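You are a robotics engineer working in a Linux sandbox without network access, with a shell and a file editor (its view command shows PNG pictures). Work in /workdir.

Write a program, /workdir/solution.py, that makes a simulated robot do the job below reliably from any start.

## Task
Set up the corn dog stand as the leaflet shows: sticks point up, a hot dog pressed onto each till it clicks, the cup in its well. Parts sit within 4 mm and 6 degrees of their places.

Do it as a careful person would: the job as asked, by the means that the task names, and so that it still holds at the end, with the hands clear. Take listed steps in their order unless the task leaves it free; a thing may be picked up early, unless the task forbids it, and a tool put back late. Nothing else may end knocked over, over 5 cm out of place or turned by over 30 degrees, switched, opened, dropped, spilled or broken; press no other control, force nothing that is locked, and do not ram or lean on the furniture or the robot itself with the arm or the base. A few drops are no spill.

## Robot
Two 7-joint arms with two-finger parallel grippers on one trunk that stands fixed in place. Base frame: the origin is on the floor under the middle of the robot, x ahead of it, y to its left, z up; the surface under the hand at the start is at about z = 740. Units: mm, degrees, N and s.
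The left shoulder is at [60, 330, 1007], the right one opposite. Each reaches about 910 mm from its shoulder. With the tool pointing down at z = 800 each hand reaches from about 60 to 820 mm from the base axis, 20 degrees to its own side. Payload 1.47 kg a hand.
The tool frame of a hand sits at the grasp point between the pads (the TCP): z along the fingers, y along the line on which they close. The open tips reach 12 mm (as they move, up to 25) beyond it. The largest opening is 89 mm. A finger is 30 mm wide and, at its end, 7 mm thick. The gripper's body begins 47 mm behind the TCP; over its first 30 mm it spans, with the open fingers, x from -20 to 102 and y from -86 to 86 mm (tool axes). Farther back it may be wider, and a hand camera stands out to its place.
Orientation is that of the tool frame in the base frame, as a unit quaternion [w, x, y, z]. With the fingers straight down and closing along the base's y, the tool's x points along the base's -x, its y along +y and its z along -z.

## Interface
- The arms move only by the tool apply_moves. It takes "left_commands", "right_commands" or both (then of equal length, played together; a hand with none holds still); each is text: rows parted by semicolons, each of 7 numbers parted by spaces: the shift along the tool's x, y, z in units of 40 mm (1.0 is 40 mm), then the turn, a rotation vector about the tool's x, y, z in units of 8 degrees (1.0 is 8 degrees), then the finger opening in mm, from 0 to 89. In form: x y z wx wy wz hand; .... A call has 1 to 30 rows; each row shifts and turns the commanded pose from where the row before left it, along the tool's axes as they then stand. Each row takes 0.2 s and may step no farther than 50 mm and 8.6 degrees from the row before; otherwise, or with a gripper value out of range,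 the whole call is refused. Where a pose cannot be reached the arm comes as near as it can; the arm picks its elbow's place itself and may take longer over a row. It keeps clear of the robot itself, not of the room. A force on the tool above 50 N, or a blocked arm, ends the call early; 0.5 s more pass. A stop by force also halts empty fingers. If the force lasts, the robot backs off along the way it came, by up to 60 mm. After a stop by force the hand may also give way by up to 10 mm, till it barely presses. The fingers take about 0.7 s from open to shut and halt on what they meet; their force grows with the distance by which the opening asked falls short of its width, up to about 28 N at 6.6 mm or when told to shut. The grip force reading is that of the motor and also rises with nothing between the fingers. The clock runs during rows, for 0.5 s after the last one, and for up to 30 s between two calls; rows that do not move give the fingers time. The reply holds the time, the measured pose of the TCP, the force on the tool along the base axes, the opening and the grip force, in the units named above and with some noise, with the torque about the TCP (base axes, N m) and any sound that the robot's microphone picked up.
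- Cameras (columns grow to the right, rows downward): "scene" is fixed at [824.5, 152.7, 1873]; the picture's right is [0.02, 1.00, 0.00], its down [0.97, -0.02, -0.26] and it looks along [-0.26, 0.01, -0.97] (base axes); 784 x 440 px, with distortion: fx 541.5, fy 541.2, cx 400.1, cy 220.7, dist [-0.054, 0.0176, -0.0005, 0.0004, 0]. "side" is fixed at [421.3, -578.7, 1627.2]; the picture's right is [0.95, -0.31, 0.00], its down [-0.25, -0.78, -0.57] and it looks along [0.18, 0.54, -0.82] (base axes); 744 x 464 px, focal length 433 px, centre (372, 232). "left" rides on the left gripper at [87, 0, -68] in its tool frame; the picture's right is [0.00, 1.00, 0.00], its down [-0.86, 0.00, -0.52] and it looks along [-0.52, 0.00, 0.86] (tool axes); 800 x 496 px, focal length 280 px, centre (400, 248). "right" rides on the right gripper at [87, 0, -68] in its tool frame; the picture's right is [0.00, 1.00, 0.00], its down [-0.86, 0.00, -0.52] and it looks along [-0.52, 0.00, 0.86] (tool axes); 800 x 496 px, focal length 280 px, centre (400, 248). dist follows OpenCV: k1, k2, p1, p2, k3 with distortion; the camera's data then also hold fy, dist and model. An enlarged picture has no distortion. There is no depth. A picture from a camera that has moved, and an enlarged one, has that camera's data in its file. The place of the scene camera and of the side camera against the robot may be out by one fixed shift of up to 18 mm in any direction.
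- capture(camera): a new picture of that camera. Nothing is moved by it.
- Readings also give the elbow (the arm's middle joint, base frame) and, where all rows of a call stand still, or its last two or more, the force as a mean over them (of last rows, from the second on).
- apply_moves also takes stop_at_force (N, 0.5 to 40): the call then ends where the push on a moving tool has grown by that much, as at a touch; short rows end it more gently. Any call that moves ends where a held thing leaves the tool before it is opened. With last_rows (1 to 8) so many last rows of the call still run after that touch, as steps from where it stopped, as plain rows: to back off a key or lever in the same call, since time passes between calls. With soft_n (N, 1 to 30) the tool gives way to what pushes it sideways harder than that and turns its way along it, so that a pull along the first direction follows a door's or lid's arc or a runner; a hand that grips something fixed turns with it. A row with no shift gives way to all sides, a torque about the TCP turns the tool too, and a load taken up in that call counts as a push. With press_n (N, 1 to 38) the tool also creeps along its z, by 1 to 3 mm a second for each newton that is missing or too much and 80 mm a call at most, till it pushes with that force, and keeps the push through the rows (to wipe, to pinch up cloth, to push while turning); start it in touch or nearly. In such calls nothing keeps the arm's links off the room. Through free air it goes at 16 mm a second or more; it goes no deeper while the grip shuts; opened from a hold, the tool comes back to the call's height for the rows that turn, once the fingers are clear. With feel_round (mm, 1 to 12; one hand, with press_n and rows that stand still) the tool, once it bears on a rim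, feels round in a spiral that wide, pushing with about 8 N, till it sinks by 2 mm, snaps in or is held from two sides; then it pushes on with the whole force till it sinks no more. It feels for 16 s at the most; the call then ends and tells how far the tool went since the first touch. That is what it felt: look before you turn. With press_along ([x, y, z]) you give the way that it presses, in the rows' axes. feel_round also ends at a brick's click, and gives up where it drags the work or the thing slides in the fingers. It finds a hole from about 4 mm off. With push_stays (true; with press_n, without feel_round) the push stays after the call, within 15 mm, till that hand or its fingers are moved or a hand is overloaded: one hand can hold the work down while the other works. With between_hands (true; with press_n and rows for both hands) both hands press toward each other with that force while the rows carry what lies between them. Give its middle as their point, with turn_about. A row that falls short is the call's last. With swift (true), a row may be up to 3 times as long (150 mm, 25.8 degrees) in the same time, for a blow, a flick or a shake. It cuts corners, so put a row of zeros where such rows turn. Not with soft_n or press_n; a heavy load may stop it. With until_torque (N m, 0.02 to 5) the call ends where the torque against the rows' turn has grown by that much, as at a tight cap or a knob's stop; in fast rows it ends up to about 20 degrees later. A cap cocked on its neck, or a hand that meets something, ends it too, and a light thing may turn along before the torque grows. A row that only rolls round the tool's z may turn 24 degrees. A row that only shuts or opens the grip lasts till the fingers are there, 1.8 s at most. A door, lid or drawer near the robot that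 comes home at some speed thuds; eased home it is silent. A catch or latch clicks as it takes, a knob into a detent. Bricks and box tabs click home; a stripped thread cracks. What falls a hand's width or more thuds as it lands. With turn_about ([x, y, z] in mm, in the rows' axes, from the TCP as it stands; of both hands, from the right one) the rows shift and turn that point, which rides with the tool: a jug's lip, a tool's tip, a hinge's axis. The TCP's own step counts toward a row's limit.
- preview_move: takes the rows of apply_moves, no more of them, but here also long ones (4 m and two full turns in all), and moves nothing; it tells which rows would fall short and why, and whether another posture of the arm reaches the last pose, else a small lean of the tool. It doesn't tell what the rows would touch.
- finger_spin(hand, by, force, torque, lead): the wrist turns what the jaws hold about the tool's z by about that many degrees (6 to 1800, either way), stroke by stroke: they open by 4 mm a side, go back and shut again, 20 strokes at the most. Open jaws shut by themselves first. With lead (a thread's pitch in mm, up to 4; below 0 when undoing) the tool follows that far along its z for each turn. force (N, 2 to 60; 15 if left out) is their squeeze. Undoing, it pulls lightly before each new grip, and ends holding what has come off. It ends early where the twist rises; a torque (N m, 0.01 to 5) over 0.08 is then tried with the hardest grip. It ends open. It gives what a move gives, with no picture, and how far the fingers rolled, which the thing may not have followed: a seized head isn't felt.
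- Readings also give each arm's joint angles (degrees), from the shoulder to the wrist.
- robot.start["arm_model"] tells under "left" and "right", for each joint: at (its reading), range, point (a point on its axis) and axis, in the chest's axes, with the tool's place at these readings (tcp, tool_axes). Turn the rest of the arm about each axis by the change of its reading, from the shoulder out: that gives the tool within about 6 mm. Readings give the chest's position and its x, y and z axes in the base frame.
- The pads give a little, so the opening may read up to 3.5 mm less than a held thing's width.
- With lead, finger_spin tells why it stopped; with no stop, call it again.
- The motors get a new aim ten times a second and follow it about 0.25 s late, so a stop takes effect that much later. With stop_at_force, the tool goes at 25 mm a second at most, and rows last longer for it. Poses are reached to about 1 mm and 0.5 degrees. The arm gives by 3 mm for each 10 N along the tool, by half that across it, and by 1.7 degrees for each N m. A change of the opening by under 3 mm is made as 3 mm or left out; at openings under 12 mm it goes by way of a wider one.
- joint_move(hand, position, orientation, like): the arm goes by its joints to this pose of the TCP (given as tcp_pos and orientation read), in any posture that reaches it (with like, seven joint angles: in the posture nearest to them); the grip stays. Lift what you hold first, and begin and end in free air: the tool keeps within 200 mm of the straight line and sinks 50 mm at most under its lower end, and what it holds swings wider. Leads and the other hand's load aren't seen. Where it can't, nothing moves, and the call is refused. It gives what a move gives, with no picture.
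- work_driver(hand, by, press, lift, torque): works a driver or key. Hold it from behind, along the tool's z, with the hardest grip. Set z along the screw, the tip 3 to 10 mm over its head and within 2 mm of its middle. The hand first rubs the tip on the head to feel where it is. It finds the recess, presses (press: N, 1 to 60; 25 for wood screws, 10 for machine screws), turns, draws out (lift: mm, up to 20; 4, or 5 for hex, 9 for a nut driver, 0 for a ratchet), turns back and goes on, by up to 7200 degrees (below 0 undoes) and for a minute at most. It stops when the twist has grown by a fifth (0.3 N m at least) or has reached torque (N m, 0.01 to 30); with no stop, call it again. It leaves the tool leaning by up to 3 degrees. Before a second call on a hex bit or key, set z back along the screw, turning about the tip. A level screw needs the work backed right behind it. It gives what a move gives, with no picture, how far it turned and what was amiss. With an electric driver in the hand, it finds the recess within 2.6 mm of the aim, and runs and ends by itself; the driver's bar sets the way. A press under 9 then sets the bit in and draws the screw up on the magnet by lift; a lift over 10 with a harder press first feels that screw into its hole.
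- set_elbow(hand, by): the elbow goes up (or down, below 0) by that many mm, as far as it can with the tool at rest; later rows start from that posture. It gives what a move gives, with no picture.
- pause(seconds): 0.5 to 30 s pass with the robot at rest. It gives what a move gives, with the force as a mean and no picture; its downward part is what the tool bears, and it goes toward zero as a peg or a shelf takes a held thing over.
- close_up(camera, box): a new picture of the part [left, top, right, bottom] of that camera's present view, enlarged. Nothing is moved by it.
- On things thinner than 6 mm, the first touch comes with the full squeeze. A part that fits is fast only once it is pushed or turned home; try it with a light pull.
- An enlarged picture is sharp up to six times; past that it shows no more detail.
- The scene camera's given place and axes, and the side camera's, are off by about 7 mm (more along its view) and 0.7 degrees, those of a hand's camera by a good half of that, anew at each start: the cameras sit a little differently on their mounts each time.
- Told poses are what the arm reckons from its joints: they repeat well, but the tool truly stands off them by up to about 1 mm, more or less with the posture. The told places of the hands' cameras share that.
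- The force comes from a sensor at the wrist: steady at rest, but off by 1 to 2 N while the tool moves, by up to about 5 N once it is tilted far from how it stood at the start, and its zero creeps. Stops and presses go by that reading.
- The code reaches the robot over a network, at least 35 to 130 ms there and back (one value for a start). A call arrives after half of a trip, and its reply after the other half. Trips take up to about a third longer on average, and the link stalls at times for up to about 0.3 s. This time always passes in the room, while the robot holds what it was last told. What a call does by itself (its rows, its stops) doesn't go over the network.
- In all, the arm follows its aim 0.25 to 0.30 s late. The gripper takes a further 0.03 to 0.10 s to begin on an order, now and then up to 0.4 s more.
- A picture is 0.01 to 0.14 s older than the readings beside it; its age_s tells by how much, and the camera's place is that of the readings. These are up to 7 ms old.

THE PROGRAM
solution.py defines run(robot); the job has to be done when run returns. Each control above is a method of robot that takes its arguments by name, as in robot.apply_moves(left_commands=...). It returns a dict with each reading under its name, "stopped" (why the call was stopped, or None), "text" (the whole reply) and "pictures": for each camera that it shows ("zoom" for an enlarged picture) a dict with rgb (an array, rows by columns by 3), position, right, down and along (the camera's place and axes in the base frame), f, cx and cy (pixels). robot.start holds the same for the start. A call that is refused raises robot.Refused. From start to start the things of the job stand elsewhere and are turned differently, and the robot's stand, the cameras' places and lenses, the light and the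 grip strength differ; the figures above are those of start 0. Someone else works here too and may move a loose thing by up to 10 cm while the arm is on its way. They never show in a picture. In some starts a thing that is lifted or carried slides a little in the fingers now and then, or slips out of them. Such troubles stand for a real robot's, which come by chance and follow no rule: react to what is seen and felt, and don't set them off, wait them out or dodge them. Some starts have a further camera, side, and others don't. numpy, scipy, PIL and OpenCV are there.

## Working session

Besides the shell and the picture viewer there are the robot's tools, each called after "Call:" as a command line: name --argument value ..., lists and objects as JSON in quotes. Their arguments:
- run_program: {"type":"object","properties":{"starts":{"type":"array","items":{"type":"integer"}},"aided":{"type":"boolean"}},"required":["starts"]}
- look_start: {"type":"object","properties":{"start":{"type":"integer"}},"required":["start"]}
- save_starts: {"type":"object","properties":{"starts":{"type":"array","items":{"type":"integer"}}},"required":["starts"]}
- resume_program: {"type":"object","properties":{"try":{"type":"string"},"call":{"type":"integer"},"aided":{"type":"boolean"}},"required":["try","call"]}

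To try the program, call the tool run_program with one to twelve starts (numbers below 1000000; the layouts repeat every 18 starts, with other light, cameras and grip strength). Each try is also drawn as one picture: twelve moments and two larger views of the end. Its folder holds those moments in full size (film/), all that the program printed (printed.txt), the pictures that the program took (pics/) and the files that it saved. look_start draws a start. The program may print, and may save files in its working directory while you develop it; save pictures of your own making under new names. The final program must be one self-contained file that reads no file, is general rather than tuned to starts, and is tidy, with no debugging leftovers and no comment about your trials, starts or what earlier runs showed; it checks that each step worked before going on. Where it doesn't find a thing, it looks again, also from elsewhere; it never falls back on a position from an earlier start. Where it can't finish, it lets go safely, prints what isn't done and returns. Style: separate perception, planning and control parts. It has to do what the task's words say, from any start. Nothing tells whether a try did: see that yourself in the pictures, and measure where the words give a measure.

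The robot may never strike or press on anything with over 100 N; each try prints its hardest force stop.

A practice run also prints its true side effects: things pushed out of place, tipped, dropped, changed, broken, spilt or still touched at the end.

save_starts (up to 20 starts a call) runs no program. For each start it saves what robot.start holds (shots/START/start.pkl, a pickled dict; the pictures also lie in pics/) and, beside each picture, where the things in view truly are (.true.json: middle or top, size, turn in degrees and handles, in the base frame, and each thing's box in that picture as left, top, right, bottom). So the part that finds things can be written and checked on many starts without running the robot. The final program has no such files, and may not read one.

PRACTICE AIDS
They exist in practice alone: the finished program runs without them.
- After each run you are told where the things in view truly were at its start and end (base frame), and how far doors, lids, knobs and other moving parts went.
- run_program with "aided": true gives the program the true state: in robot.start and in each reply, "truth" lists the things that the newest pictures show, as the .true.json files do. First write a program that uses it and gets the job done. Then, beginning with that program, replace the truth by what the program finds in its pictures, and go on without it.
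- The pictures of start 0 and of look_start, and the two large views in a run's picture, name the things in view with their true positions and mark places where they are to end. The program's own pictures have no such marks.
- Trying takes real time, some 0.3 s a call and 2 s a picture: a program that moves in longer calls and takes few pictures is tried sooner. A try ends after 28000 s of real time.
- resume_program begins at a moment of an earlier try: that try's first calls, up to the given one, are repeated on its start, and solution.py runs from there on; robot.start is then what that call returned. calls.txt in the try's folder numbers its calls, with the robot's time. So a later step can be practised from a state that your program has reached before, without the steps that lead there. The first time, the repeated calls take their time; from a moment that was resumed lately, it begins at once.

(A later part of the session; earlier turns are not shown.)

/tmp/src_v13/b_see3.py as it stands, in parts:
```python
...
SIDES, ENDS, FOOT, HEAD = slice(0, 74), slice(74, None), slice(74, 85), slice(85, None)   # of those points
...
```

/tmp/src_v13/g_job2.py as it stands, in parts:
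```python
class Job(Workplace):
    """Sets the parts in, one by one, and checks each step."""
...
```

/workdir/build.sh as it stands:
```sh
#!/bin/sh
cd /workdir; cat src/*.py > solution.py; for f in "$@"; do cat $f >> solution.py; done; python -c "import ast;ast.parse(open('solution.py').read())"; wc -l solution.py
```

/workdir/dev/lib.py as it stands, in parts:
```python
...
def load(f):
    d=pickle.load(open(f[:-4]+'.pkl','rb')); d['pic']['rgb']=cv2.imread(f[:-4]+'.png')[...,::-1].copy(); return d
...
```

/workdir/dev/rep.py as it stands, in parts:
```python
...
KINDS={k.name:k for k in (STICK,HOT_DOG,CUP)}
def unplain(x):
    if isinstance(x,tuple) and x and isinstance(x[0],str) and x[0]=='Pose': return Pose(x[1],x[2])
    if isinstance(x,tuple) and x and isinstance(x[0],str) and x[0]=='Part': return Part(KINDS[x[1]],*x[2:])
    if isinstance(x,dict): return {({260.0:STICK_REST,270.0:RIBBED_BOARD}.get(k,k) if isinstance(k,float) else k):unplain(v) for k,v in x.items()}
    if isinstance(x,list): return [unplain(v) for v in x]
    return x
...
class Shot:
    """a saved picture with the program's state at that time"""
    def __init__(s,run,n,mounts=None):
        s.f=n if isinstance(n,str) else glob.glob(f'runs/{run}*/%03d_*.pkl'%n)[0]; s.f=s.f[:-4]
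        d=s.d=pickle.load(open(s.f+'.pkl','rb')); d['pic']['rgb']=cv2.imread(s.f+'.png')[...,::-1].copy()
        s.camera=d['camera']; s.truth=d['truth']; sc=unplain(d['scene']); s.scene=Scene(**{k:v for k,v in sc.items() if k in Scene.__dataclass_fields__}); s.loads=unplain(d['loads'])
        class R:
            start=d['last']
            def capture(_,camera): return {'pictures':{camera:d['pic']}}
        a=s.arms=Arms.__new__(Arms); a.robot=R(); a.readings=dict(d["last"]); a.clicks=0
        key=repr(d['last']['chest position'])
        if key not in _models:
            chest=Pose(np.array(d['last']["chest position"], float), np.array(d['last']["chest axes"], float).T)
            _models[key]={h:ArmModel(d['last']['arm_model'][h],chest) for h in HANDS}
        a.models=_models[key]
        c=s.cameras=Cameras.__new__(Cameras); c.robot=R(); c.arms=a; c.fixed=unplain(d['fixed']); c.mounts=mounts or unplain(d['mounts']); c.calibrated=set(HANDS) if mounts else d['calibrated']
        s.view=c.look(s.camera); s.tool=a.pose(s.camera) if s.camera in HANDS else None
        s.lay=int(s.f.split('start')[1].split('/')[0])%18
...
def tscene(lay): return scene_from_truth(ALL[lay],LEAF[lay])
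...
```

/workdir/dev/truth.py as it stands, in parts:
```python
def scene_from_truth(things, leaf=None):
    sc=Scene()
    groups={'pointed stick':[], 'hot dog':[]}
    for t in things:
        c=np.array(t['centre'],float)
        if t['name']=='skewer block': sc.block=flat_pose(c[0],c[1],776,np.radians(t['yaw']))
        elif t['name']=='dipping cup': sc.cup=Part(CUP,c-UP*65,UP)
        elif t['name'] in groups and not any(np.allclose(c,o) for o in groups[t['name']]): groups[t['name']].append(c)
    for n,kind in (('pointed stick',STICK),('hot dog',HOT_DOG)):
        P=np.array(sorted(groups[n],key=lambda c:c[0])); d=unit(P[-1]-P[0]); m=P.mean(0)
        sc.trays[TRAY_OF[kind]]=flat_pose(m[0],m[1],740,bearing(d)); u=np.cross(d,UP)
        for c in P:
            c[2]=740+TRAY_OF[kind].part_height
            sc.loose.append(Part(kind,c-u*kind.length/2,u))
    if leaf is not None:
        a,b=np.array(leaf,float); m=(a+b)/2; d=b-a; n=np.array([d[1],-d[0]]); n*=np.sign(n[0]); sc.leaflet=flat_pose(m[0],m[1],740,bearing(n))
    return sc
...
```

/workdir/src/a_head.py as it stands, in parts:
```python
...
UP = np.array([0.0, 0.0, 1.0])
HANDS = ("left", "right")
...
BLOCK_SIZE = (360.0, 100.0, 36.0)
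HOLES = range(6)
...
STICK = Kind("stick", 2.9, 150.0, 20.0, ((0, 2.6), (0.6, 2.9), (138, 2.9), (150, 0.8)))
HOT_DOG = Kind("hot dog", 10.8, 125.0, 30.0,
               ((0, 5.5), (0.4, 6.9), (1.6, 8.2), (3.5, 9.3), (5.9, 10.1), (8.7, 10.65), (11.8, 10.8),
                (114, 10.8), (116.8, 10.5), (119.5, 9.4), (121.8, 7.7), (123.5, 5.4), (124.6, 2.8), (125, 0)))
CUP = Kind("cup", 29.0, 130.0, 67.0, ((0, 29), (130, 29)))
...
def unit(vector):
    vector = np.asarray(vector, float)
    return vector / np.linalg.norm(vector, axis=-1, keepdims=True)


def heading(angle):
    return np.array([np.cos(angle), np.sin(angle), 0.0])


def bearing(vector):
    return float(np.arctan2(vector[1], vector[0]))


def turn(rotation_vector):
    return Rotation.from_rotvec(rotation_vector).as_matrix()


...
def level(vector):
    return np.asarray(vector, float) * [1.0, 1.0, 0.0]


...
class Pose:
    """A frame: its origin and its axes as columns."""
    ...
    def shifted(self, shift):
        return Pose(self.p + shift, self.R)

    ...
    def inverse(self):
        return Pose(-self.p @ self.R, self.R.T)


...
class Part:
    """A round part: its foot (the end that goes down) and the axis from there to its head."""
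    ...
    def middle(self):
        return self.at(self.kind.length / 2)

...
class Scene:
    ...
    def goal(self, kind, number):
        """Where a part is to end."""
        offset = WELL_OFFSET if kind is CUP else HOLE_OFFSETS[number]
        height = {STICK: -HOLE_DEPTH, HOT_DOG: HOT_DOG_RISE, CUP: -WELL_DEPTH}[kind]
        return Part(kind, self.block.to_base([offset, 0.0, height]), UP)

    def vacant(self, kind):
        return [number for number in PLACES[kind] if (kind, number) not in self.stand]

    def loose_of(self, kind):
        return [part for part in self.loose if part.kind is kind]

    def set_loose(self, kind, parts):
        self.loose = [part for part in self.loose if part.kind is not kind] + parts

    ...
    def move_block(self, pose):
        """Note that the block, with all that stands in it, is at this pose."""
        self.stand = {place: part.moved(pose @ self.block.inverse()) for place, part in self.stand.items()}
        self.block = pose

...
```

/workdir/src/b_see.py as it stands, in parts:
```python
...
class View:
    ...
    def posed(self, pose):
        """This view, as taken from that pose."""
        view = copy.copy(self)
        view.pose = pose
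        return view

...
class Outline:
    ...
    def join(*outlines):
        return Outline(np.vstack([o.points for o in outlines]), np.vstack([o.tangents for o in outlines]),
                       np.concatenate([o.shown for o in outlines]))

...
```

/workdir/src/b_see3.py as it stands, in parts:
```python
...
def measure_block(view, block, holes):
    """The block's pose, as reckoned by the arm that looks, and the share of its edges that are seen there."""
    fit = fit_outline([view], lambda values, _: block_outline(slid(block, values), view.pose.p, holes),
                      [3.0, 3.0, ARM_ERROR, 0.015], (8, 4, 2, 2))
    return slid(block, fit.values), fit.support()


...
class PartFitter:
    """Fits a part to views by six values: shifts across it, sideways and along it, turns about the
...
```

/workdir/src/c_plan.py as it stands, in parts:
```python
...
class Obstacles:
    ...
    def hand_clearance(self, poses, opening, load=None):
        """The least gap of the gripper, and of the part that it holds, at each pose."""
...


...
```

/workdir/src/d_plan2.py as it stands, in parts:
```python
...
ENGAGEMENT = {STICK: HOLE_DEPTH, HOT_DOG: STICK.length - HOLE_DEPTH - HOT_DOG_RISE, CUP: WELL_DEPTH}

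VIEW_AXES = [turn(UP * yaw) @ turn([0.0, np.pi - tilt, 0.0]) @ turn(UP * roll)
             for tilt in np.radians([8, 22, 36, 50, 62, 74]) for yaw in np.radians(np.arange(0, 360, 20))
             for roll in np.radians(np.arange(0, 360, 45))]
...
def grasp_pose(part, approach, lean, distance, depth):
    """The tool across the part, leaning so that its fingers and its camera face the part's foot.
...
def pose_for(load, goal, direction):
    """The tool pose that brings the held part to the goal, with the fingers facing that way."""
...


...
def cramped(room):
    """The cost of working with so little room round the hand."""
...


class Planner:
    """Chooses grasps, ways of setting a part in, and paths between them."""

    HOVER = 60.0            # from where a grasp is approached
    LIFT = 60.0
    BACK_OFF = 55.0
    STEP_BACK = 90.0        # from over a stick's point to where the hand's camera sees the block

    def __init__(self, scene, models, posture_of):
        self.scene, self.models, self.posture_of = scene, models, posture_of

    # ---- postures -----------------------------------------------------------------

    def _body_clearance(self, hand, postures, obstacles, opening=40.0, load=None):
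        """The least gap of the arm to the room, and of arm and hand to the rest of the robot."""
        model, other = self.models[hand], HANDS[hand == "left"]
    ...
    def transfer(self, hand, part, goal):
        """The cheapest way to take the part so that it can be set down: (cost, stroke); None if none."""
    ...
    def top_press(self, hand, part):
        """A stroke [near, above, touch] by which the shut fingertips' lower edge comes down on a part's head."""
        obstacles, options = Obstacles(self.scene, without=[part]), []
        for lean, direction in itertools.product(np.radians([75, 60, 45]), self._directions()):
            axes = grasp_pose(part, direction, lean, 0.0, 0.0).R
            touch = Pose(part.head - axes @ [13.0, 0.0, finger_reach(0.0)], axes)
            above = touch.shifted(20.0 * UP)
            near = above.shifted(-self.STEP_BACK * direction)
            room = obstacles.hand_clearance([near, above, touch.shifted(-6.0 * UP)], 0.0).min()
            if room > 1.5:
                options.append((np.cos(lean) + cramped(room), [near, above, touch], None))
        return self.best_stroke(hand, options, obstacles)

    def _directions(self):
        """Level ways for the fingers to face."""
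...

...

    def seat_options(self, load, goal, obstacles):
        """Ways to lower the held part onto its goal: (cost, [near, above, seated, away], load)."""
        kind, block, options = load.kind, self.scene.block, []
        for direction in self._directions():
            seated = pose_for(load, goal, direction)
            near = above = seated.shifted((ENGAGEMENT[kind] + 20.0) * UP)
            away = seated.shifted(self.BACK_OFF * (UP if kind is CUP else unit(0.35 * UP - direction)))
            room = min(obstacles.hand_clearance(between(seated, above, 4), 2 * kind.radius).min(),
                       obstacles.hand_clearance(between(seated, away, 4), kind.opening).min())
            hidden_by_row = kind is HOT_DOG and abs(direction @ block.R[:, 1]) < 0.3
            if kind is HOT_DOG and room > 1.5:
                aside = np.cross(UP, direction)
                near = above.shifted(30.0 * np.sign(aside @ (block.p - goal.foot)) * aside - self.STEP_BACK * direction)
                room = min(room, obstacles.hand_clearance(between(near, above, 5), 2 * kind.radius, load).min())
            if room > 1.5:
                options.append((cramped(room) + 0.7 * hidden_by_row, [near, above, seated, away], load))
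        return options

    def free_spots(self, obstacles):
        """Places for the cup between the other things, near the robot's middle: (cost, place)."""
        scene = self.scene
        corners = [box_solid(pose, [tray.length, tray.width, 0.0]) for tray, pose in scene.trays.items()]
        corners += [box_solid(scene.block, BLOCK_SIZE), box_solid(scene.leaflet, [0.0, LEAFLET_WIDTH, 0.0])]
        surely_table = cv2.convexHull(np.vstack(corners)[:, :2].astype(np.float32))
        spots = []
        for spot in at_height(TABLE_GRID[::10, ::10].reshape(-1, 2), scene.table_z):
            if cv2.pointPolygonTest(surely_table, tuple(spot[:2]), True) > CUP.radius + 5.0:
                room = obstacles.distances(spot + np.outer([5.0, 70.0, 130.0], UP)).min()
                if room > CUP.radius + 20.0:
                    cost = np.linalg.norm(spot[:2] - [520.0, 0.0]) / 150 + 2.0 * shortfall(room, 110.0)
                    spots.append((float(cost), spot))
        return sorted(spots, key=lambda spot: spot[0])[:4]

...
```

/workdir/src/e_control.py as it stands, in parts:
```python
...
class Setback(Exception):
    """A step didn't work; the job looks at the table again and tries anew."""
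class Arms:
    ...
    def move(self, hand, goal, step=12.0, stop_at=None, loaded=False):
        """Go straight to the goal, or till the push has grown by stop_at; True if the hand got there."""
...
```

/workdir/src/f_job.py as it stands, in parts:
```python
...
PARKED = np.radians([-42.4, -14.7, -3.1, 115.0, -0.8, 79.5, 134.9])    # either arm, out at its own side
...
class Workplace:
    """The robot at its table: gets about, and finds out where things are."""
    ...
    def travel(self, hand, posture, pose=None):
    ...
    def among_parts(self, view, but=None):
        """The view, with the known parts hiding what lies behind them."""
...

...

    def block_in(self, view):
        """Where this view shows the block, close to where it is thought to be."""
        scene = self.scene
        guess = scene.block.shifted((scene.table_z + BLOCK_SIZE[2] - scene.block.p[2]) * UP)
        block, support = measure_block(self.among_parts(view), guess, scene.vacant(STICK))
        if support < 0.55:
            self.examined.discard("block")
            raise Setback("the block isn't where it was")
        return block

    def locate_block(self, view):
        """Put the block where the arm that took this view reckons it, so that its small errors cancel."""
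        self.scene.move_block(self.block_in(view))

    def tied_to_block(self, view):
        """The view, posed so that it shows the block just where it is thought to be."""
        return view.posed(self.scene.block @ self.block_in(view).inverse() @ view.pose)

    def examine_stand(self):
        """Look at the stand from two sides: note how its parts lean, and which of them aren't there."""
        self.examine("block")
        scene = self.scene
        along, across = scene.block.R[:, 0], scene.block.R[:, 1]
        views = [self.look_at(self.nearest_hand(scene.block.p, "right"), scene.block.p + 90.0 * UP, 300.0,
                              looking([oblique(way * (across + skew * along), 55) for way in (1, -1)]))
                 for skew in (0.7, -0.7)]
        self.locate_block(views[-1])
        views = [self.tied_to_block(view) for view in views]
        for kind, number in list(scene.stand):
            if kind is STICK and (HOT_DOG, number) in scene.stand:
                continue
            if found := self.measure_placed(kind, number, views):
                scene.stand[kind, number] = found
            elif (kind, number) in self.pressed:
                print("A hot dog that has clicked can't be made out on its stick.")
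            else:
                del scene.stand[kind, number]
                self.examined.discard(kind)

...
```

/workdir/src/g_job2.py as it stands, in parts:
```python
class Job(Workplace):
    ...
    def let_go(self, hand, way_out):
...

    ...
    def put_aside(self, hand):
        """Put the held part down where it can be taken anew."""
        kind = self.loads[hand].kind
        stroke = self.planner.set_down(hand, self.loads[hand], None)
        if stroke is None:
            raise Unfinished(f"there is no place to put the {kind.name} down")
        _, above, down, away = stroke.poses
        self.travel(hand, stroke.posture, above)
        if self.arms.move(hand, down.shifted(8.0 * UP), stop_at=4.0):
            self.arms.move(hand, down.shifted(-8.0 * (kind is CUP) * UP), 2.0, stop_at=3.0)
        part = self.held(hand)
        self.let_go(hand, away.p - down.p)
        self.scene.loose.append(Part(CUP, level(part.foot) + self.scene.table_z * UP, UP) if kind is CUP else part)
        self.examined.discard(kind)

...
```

```bash
cd /workdir && cat > dev/log.py <<'EOF'


# ---- development logging ----
import pickle as _pk, time as _tm, sys as _sys, traceback as _tb, builtins as _bi
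np.set_printoptions(precision=1,suppress=True,linewidth=200)
_log=open('log.txt','w')
def _L(*a): _bi.print(*a,file=_log,flush=True)
def print(*a):
    _L(*a); _bi.print('%.0f'%(_rob.t if _rob else 0),*[str(x)[:110] for x in a])
class _Rob:
    def __init__(s,r): s.r=r; s.start=r.start; s.Refused=r.Refused; s.n=0; s.truth=r.start.get('truth'); s.calls=0; s.t=0
    def who(s):
        f=_sys._getframe(2); names=[]
        while f and len(names)<2:
            n=f.f_code.co_name
            if n not in ('_rows','move','move_to_height','look','swing','travel','look_at','note','<genexpr>','<listcomp>','w','persist','_mv'): names.append(n)
            f=f.f_back
        return names
    def show(s,rep,h,tag):
        s.calls+=1; s.t=rep['time']
        _L('  %3d %6.1f %-22s'%(s.calls,rep['time'],tag),h[0],np.array(rep[h+'_tcp_pos']),'F',np.array(rep.get(h+'_mean force',rep[h+'_force'])),'w',rep[h+'_width'],rep[h+'_grasp_force'],('STOP '+rep['stopped'][15:17] if 'by as much as was asked' in rep['stopped'] else 'ODDSTOP '+rep['stopped'][:150]) if rep['stopped'] else '',rep.get('heard',''))
        return rep
    def apply_moves(s,**k): return s.show(s.r.apply_moves(**k),'left' if 'left_commands' in k else 'right','<'.join(s.who()))
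    def joint_move(s,**k):
        try: return s.show(s.r.joint_move(**k),k['hand'],'J '+'<'.join(s.who()))
        except s.r.Refused as e: _L('  REFUSED',e); raise
    def capture(s,camera):
        rep=s.r.capture(camera=camera); s.calls+=1; s.n+=1; name='%03d_%s'%(s.n,s.who()[0]); pic=dict(rep['pictures'][camera]); rgb=pic.pop('rgb'); j=s.job
        s.truth=rep.get('truth'); _L('  %3d        PIC'%s.calls,name,camera)
        def plain(x):
            if isinstance(x,Pose): return ('Pose',x.p,x.R)
            if isinstance(x,Part): return ('Part',x.kind.name,x.foot,x.axis,x.girth)
            if isinstance(x,dict): return {(k.length if isinstance(k,Tray) else (k[0].name,k[1]) if isinstance(k,tuple) else k):plain(v) for k,v in x.items()}
            if isinstance(x,list): return [plain(v) for v in x]
            return x
        _pk.dump(dict(pic=pic,camera=camera,last={k:v for k,v in {**j.arms.readings,**rep}.items() if k!='pictures'},truth=s.truth,scene=plain(vars(j.scene)),loads=plain(j.loads),mounts=plain(j.cameras.mounts),fixed=plain(j.cameras.fixed),calibrated=set(j.cameras.calibrated)),open(name+'.pkl','wb')); cv2.imwrite(name+'.png',rgb[...,::-1])
        return rep
_rob=None
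def _true(p):
    if not _rob or not _rob.truth: return ''
    c=[t for t in _rob.truth if p.kind.name in t['name']]
    if not c: return 'no truth'
    t=min(c,key=lambda t:np.linalg.norm(t['centre']-p.middle)); return 'err %s tilt %s'%(p.middle-t['centre'],t['tilt'])
def _fmt(x):
    if isinstance(x,Part): return '%s mid %s ax %s g%.2f %s'%(x.kind.name,x.middle,np.round(x.axis*57.3),x.girth,_true(x))
    if isinstance(x,Pose): return '%s %.1f'%(x.p,np.degrees(bearing(x.R[:,0])))
    if isinstance(x,Fit): return 'fit'
    if isinstance(x,tuple): return ' | '.join(map(_fmt,x))
    if isinstance(x,float): return '%.2f'%x
    return str(x)
_last={}
_fit=PartFitter.fit
def _pf(self,*a,**k):
    r=_fit(self,*a,**k); f=r[1]; S=f.seen; M=f.matched
    _last['fit']=' '.join('%d/%d'%(M[:,w].sum(),S[:,w].sum()) for w in (SIDES,FOOT,HEAD))+' v%s'%(f.values*[1,1,1,57,57,100]); return r
PartFitter.fit=_pf
def _wrap(name):
    f=globals()[name]
    def w(*a,**k):
        _last['fit']=''; t=_tm.process_time(); r=f(*a,**k); t=_tm.process_time()-t; _L('        .',name,_fmt(r),_last['fit'],'(%.1fs)'%t if t>1.5 else ''); return r
    globals()[name]=w
for _n in 'find_block find_tray find_leaflet calibrate_on_fingers calibrate_on_block calibrate_fixed_camera measure_block measure_tray check_in_hand measure_in_hand measure_lying measure_standing measure_cup measure_stray foot_evidence'.split(): _wrap(_n)
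_init=Job.__init__
def _ji(self,robot): robot.job=self; _init(self,robot)
Job.__init__=_ji
_choose=Job.choose
def _ch(self,kind,goal):
    t=_tm.process_time(); r=_choose(self,kind,goal); _L('== CHOOSE',kind.name,r[0],r[1].middle,'direct',r[3],'cost %.1f'%r[2].cost,'lean %.0f'%np.degrees(np.arcsin(-r[2].load.axis[2])),'foot',r[2].load.foot,'(%.1fs)'%(_tm.process_time()-t)); return r
Job.choose=_ch
_es=Workplace.examine_stand
def _es2(self):
    _es(self); sc=self.scene
    print('stand',np.array([np.linalg.norm(level(p.middle-sc.goal(k,n).middle)) for (k,n),p in sorted(sc.stand.items(),key=lambda i:i[0][1]) if k is HOT_DOG]),len(sc.stand))
Workplace.examine_stand=_es2
_run=run
def run(robot):
    global _rob
    _rob=_Rob(robot)
    try: _run(_rob)
    except Exception: print('CRASH'); _L(_tb.format_exc()); _bi.print(_tb.format_exc()[-400:])
EOF
cat > dev/brief.sh <<'EOF'
#!/bin/sh
# the notable lines of a run
grep -n "Setback\|CRASH\|None\|False\|measure_in_hand\|measure_stray\|Not fin\|set up\|thud\|fingers<let_go.*put_aside\|Error\|ODDSTOP\|^stand\|press_home" runs/$1*/log.txt | cut -c1-190 | sed 's/runs\///; s/\/log.txt//; s/  */ /g'
EOF
python - <<'EOF'
p='/workdir/dev/rep.py'
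s=open(p).read()
s=s.replace("sc=unplain(d['scene']); s.scene=","sc=unplain(d['scene']); sc['stand']={(KINDS[k],n):v for (k,n),v in sc['stand'].items()} if 'stand' in sc else {**{(STICK,n):v for n,v in sc['sticks'].items()},**{(HOT_DOG,n):v for n,v in sc['hot_dogs'].items()}}; s.scene=")
open(p,'w').write(s)
p='/workdir/dev/truth.py'
s=open(p).read()
s=s.replace("sc.cup=Part(CUP,c-UP*65,UP)","sc.loose.append(Part(CUP,c-UP*65,UP))")
open(p,'w').write(s)
EOF
cat dev/lib.py | head -30; cat > /tmp/pt.py <<'EOF'
exec(open('/workdir/dev/rep.py').read())
s=Shot('013_start1',2); M=s.arms.models
for lay in map(int,sys.argv[1:]):
    sc=tscene(lay); Q={h:PARKED for h in HANDS}; pl=Planner(sc,M,Q.get); t0=time.time(); o=[]
    sc.set_loose(STICK,[]); sc.stand={(STICK,k):sc.goal(STICK,k) for k in HOLES}
    sh=M['right'].points[0]
    for n in sorted(HOLES,key=lambda n:-np.linalg.norm(sc.goal(STICK,n).foot-sh)):
        part=min(sc.loose_of(HOT_DOG),key=lambda p:p.middle[0]); b=pl.transfer('right',part,sc.goal(HOT_DOG,n))
        o.append('%.1f@%.0f'%(b[0],np.degrees(np.arcsin(-b[1].load.axis[2]))) if b else 'NONE'); sc.loose.remove(part); sc.stand[HOT_DOG,n]=sc.goal(HOT_DOG,n)
    o.append('|')
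    for plan in (pl.regrip,pl.top_press):
        for n in HOLES:
            st=plan('right',sc.stand[HOT_DOG,n]) ; o.append('%.1f'%st.cost if st else 'L' if plan('left',sc.stand[HOT_DOG,n]) else 'NONE')
        o.append('|')
    print(lay,*o,'%.0f'%(time.time()-t0),flush=True)
EOF
export OMP_NUM_THREADS=1; (timeout 560 python /tmp/pt.py 0 1 2 3 4 5 6 7 8 > /tmp/o1.txt 2>&1 &) ; timeout 560 python /tmp/pt.py 9 10 11 12 13 14 15 16 17; sleep 5; cat /tmp/o1.txt
```

```text
import pickle,glob,json,sys,time,os
os.chdir('/workdir')
for f in sorted(glob.glob('src/[a-d]*.py'))+['dev/truth.py','dev/all.py']: exec(compile(open(f).read(),f,'exec'))
np.set_printoptions(precision=1,suppress=True,linewidth=190)
def load(f):
    d=pickle.load(open(f[:-4]+'.pkl','rb')); d['pic']['rgb']=cv2.imread(f[:-4]+'.png')[...,::-1].copy(); return d
def tool(d,h):
    l=d['last']; q=l[h+'_orientation']; return Pose(np.array(l[h+'_tcp_pos'],float),Rotation.from_quat([*q[1:],q[0]]).as_matrix())
def hand_of(d):
    for h in HANDS:
        if np.linalg.norm(tool(d,h).p-d['pic']['position'])<130: return h
def lay_of(run): return int(run.split('start')[1].split('/')[0])%18
def tscene(lay): return scene_from_truth(ALL[lay],LEAF[lay])
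def shot(s): return pickle.load(open(f'shots/{s}/start.pkl','rb'))
_st=shot(0); CHEST=Pose(np.array(_st['chest position']),np.array(_st['chest axes']).T)
def models(): return {h:ArmModel(_st['arm_model'][h],CHEST) for h in HANDS}
MOUNT=Pose(np.array([87.,0,-68]),Rotation.from_matrix(np.array([[0,1,0],[-.856,0,-.517],[-.517,0,.856]]).T).as_matrix())
def hview(d,corr=None,hide=True):
    h=hand_of(d); v=View(d['pic'],tool(d,h)@MOUNT if h else told_pose(d['pic'])); v.tool=tool(d,h) if h else None
    if h and hide:
        c,r=hand_balls(d['last'][h+'_width']); v=v.without(*ball_solids(v.tool.to_base(c),r+(1.5 if corr else 5)))
    return v
def draw(view,outs,name,scale=2,fit=None,crop=None):
    im=view.rgb*(0.55+0.45*view.open[...,None]); im=cv2.resize(im.astype(np.uint8),None,fx=scale,fy=scale,interpolation=cv2.INTER_CUBIC)
    for o in outs:
        p,n,s=in_picture(view,o)
        for i,(a,b) in enumerate(zip(p,s)):
            if abs(a).max()<5000: cv2.circle(im,tuple(int(round(((x+.5)*scale-.5)*16)) for x in a),20,(0,255,0) if b and (fit is None or fit[i]) else (255,0,255) if b else (0,0,255),-1,cv2.LINE_AA,4)
    if crop: im=im[crop[1]*scale:crop[3]*scale,crop[0]*scale:crop[2]*scale]
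    cv2.imwrite(name,im[...,::-1])
9 2.4@40 2.1@40 2.1@40 2.2@40 2.4@40 3.1@32 | 0.9 1.2 1.2 1.4 1.7 2.1 | 0.3 0.3 0.3 0.4 0.4 0.3 | 14
10 2.1@40 2.1@40 2.2@40 2.1@40 2.1@40 3.3@24 | 1.2 1.5 1.4 1.4 1.4 1.0 | 0.3 0.4 0.4 0.3 0.3 0.3 | 12
11 2.0@40 2.1@40 2.2@40 2.6@40 3.3@32 4.3@24 | 0.8 1.4 1.5 1.6 1.6 1.5 | 0.4 0.4 0.4 0.4 0.4 0.3 | 14
12 1.9@40 2.1@40 2.2@40 1.9@40 2.3@40 2.0@40 | 0.8 1.2 1.2 1.3 1.5 1.7 | 0.4 0.4 0.4 0.4 0.4 0.3 | 12
13 2.0@40 2.1@40 2.3@32 2.4@32 2.0@40 2.1@40 | 1.8 1.7 1.7 1.6 1.6 0.8 | 0.5 0.9 0.7 0.5 0.5 0.4 | 12
14 2.1@40 2.3@40 2.3@40 2.6@40 2.7@32 3.3@32 | 1.5 1.5 1.5 1.4 1.4 0.8 | 0.3 1.0 0.7 0.7 0.7 0.8 | 12
15 2.7@32 2.9@32 3.4@24 3.8@9 4.4@9 5.0@9 | 0.8 1.6 1.6 1.7 1.7 1.8 | 0.4 0.5 0.6 0.7 1.0 0.5 | 11
16 1.9@40 1.9@40 1.9@40 2.4@32 2.2@40 2.2@40 | 0.8 1.5 1.5 1.7 1.8 1.8 | 0.9 1.1 1.1 1.0 1.0 0.6 | 10
17 2.2@40 2.2@40 2.3@40 2.3@40 2.3@40 2.4@40 | 1.4 1.6 1.6 1.5 1.5 0.8 | 0.3 0.4 0.4 0.4 0.4 0.4 | 13
0 2.2@40 2.1@40 2.4@32 2.2@40 2.5@32 2.7@40 | 1.1 1.4 1.4 1.3 1.2 1.2 | 0.3 0.3 0.3 0.3 0.4 0.6 | 13
1 2.1@40 2.2@40 2.3@40 2.7@40 3.2@40 3.9@32 | 2.0 1.9 1.7 1.6 1.6 0.9 | 0.9 0.8 0.7 0.6 0.6 0.6 | 12
2 1.9@40 2.0@40 2.0@40 2.0@40 2.0@40 2.0@40 | 1.1 1.2 1.2 1.2 1.2 1.1 | 0.3 0.3 0.3 0.3 0.3 0.3 | 12
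3 2.1@40 2.1@40 2.1@40 2.3@40 2.2@40 2.5@40 | 1.7 1.7 1.5 1.3 1.2 0.8 | 0.3 0.4 0.4 0.4 0.4 0.4 | 14
4 2.4@40 2.6@40 2.1@40 2.1@40 2.2@40 2.4@40 | 1.0 1.2 1.2 1.2 1.4 1.7 | 0.3 0.3 0.3 0.6 0.6 0.8 | 12
5 2.0@40 2.1@40 1.8@40 1.8@40 2.1@40 2.0@40 | 1.2 1.7 1.5 1.2 1.2 1.1 | 0.6 0.5 0.3 0.3 0.3 0.3 | 9
6 2.3@40 2.2@40 2.5@40 2.6@32 2.5@40 2.6@40 | 1.5 1.6 1.5 1.5 1.4 0.8 | 0.3 0.8 0.6 0.5 0.5 0.5 | 13
7 2.2@40 2.3@40 2.5@40 3.0@32 3.5@32 4.4@16 | 1.1 1.2 1.2 1.2 1.4 1.7 | 0.3 0.3 0.3 0.3 0.3 0.6 | 12
8 2.1@40 2.1@40 2.4@40 2.4@40 2.7@40 3.0@40 | 1.8 1.7 1.7 1.6 1.6 0.8 | 0.6 1.1 1.0 0.7 0.6 0.5 | 13
```

```bash
cd /workdir && python - <<'EOF'
def sub(path, old, new, count=1):
    s=open(path).read()
    assert old in s, (path, old[:60])
    open(path,'w').write(s.replace(old,new,count))
def between(path, a, b, new):
    s=open(path).read(); i=s.index(a); j=s.index(b,i) if b else len(s)
    open(path,'w').write(s[:i]+new+s[j:])
D='src/d_plan2.py'
sub(D,'''
VIEW_AXES =''','''# Ways to let the camera see the block past a held part: the fingers' least lean, and a step back and aside.
PEEKS = {STICK: [(40, 0, 0)], HOT_DOG: [(40, 90, 30), (52, 55, 30), (65, 20, 30)], CUP: [(40, 0, 0)]}

VIEW_AXES =''')
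sub(D,'''    STEP_BACK = 90.0        # from over a stick's point to where the hand's camera sees the block
''','')
sub(D,"above.shifted(-self.STEP_BACK * direction)","above.shifted(-110.0 * np.cos(lean) * direction)")
between(D,"    def seat_options(","    def free_spots(",'''    def seat_options(self, load, goal, obstacles):
        """Ways to lower the held part onto its goal: (cost, [near, above, seated, away], load)."""
        kind, block, options = load.kind, self.scene.block, []
        for direction in self._directions():
            seated = pose_for(load, goal, direction)
            above = seated.shifted((ENGAGEMENT[kind] + 20.0) * UP)
            away = seated.shifted(self.BACK_OFF * (UP if kind is CUP else unit(0.35 * UP - direction)))
            room = min(obstacles.hand_clearance(between(seated, above, 4), 2 * kind.radius).min(),
                       obstacles.hand_clearance(between(seated, away, 4), kind.opening).min())
            if room < 1.5:
                continue
            left = np.cross(UP, direction)
            hidden_by_row = kind is HOT_DOG and abs(direction @ block.R[:, 1]) < 0.3
            for lean, back, aside in PEEKS[kind]:
                pitch = max(np.radians(lean) - np.arcsin(-load.axis[2]), 0.0)
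                shift = np.copysign(aside, left @ (block.p - goal.foot)) * left - back * direction
                near = Pose(above.p + shift, turn(pitch * left) @ above.R)
                if obstacles.hand_clearance(between(near, above, 4), 2 * kind.radius, load).min() > min(room, 10) - 1:
                    cost = cramped(room) + 0.7 * hidden_by_row + 0.3 * pitch
                    options.append((cost, [near, above, seated, away], load))
        return options

''')
F='src/f_job.py'
between(F,"    def block_in(","    def examine_stand(",'''    def block_in(self, view):
        """Where this view shows the block, close to where it is thought to be; None if it isn't there."""
        scene = self.scene
        guess = scene.block.shifted((scene.table_z + BLOCK_SIZE[2] - scene.block.p[2]) * UP)
        block, support = measure_block(self.among_parts(view), guess, scene.vacant(STICK))
        return block if support > 0.55 else None

    def locate_block(self, view):
        """Put the block where the arm that took this view reckons it, so that its small errors cancel."""
        block = self.block_in(view)
        if block is None:
            self.examined.discard("block")
            raise Setback("the block isn't where it was")
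        self.scene.move_block(block)

    def tied_to_block(self, view):
        """The view, posed so that it shows the block just where it is thought to be."""
        block = self.block_in(view)
        return view.posed(self.scene.block @ block.inverse() @ view.pose) if block else view

''')
G='src/g_job2.py'
sub(G,'''        _, above, down, away = stroke.poses
        self.travel(hand, stroke.posture, above)
''','''        near, above, down, away = stroke.poses
        self.travel(hand, stroke.posture, near)
        self.arms.move(hand, above)
''')
EOF
export OMP_NUM_THREADS=1; (timeout 560 python /tmp/pt.py 0 1 7 > /tmp/o1.txt 2>&1 &) ; timeout 560 python /tmp/pt.py 9 11 15 ; sleep 8; cat /tmp/o1.txt; python - <<'EOF'
exec(open('/workdir/dev/rep.py').read())
d=heading(0.3); g=Part(HOT_DOG,np.zeros(3),UP); P=grasp_pose(g,d,np.radians(40),72,14); print(P.R[:,2], (turn(0.3*np.cross(UP,d))@P.R)[:,2])
EOF
```

```text
9 2.4@40 2.1@40 2.1@40 2.2@40 2.4@40 3.1@32 | 0.9 1.2 1.2 1.4 1.7 2.1 | 0.3 0.3 0.3 0.4 0.4 0.4 | 16
11 2.0@40 2.1@40 2.2@40 2.6@40 3.3@32 4.3@24 | 0.8 1.4 1.5 1.6 1.6 1.5 | 0.4 0.4 0.4 0.4 0.4 0.3 | 16
15 2.7@32 2.9@32 3.4@24 3.8@9 4.4@9 5.1@9 | 0.8 1.6 1.6 1.7 1.7 1.8 | 0.4 0.4 0.4 0.6 1.1 0.4 | 15
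0 2.2@40 2.1@40 2.4@32 2.2@40 2.5@32 2.7@40 | 1.1 1.4 1.4 1.3 1.2 1.2 | 0.3 0.3 0.3 0.4 0.4 0.6 | 16
1 2.1@40 2.2@40 2.3@40 2.7@40 3.2@40 4.0@32 | 2.0 1.9 1.7 1.6 1.6 0.9 | 0.9 0.8 0.7 0.6 0.6 0.6 | 16
7 2.2@40 2.3@40 2.5@40 3.0@32 3.5@32 4.2@16 | 1.1 1.2 1.2 1.2 1.4 1.7 | 0.3 0.3 0.3 0.3 0.4 0.6 | 16
[ 0.7  0.2 -0.6] [ 0.5  0.2 -0.8]
```

```bash
cd /workdir && ./build.sh dev/log.py
```

```text
2330 solution.py
```

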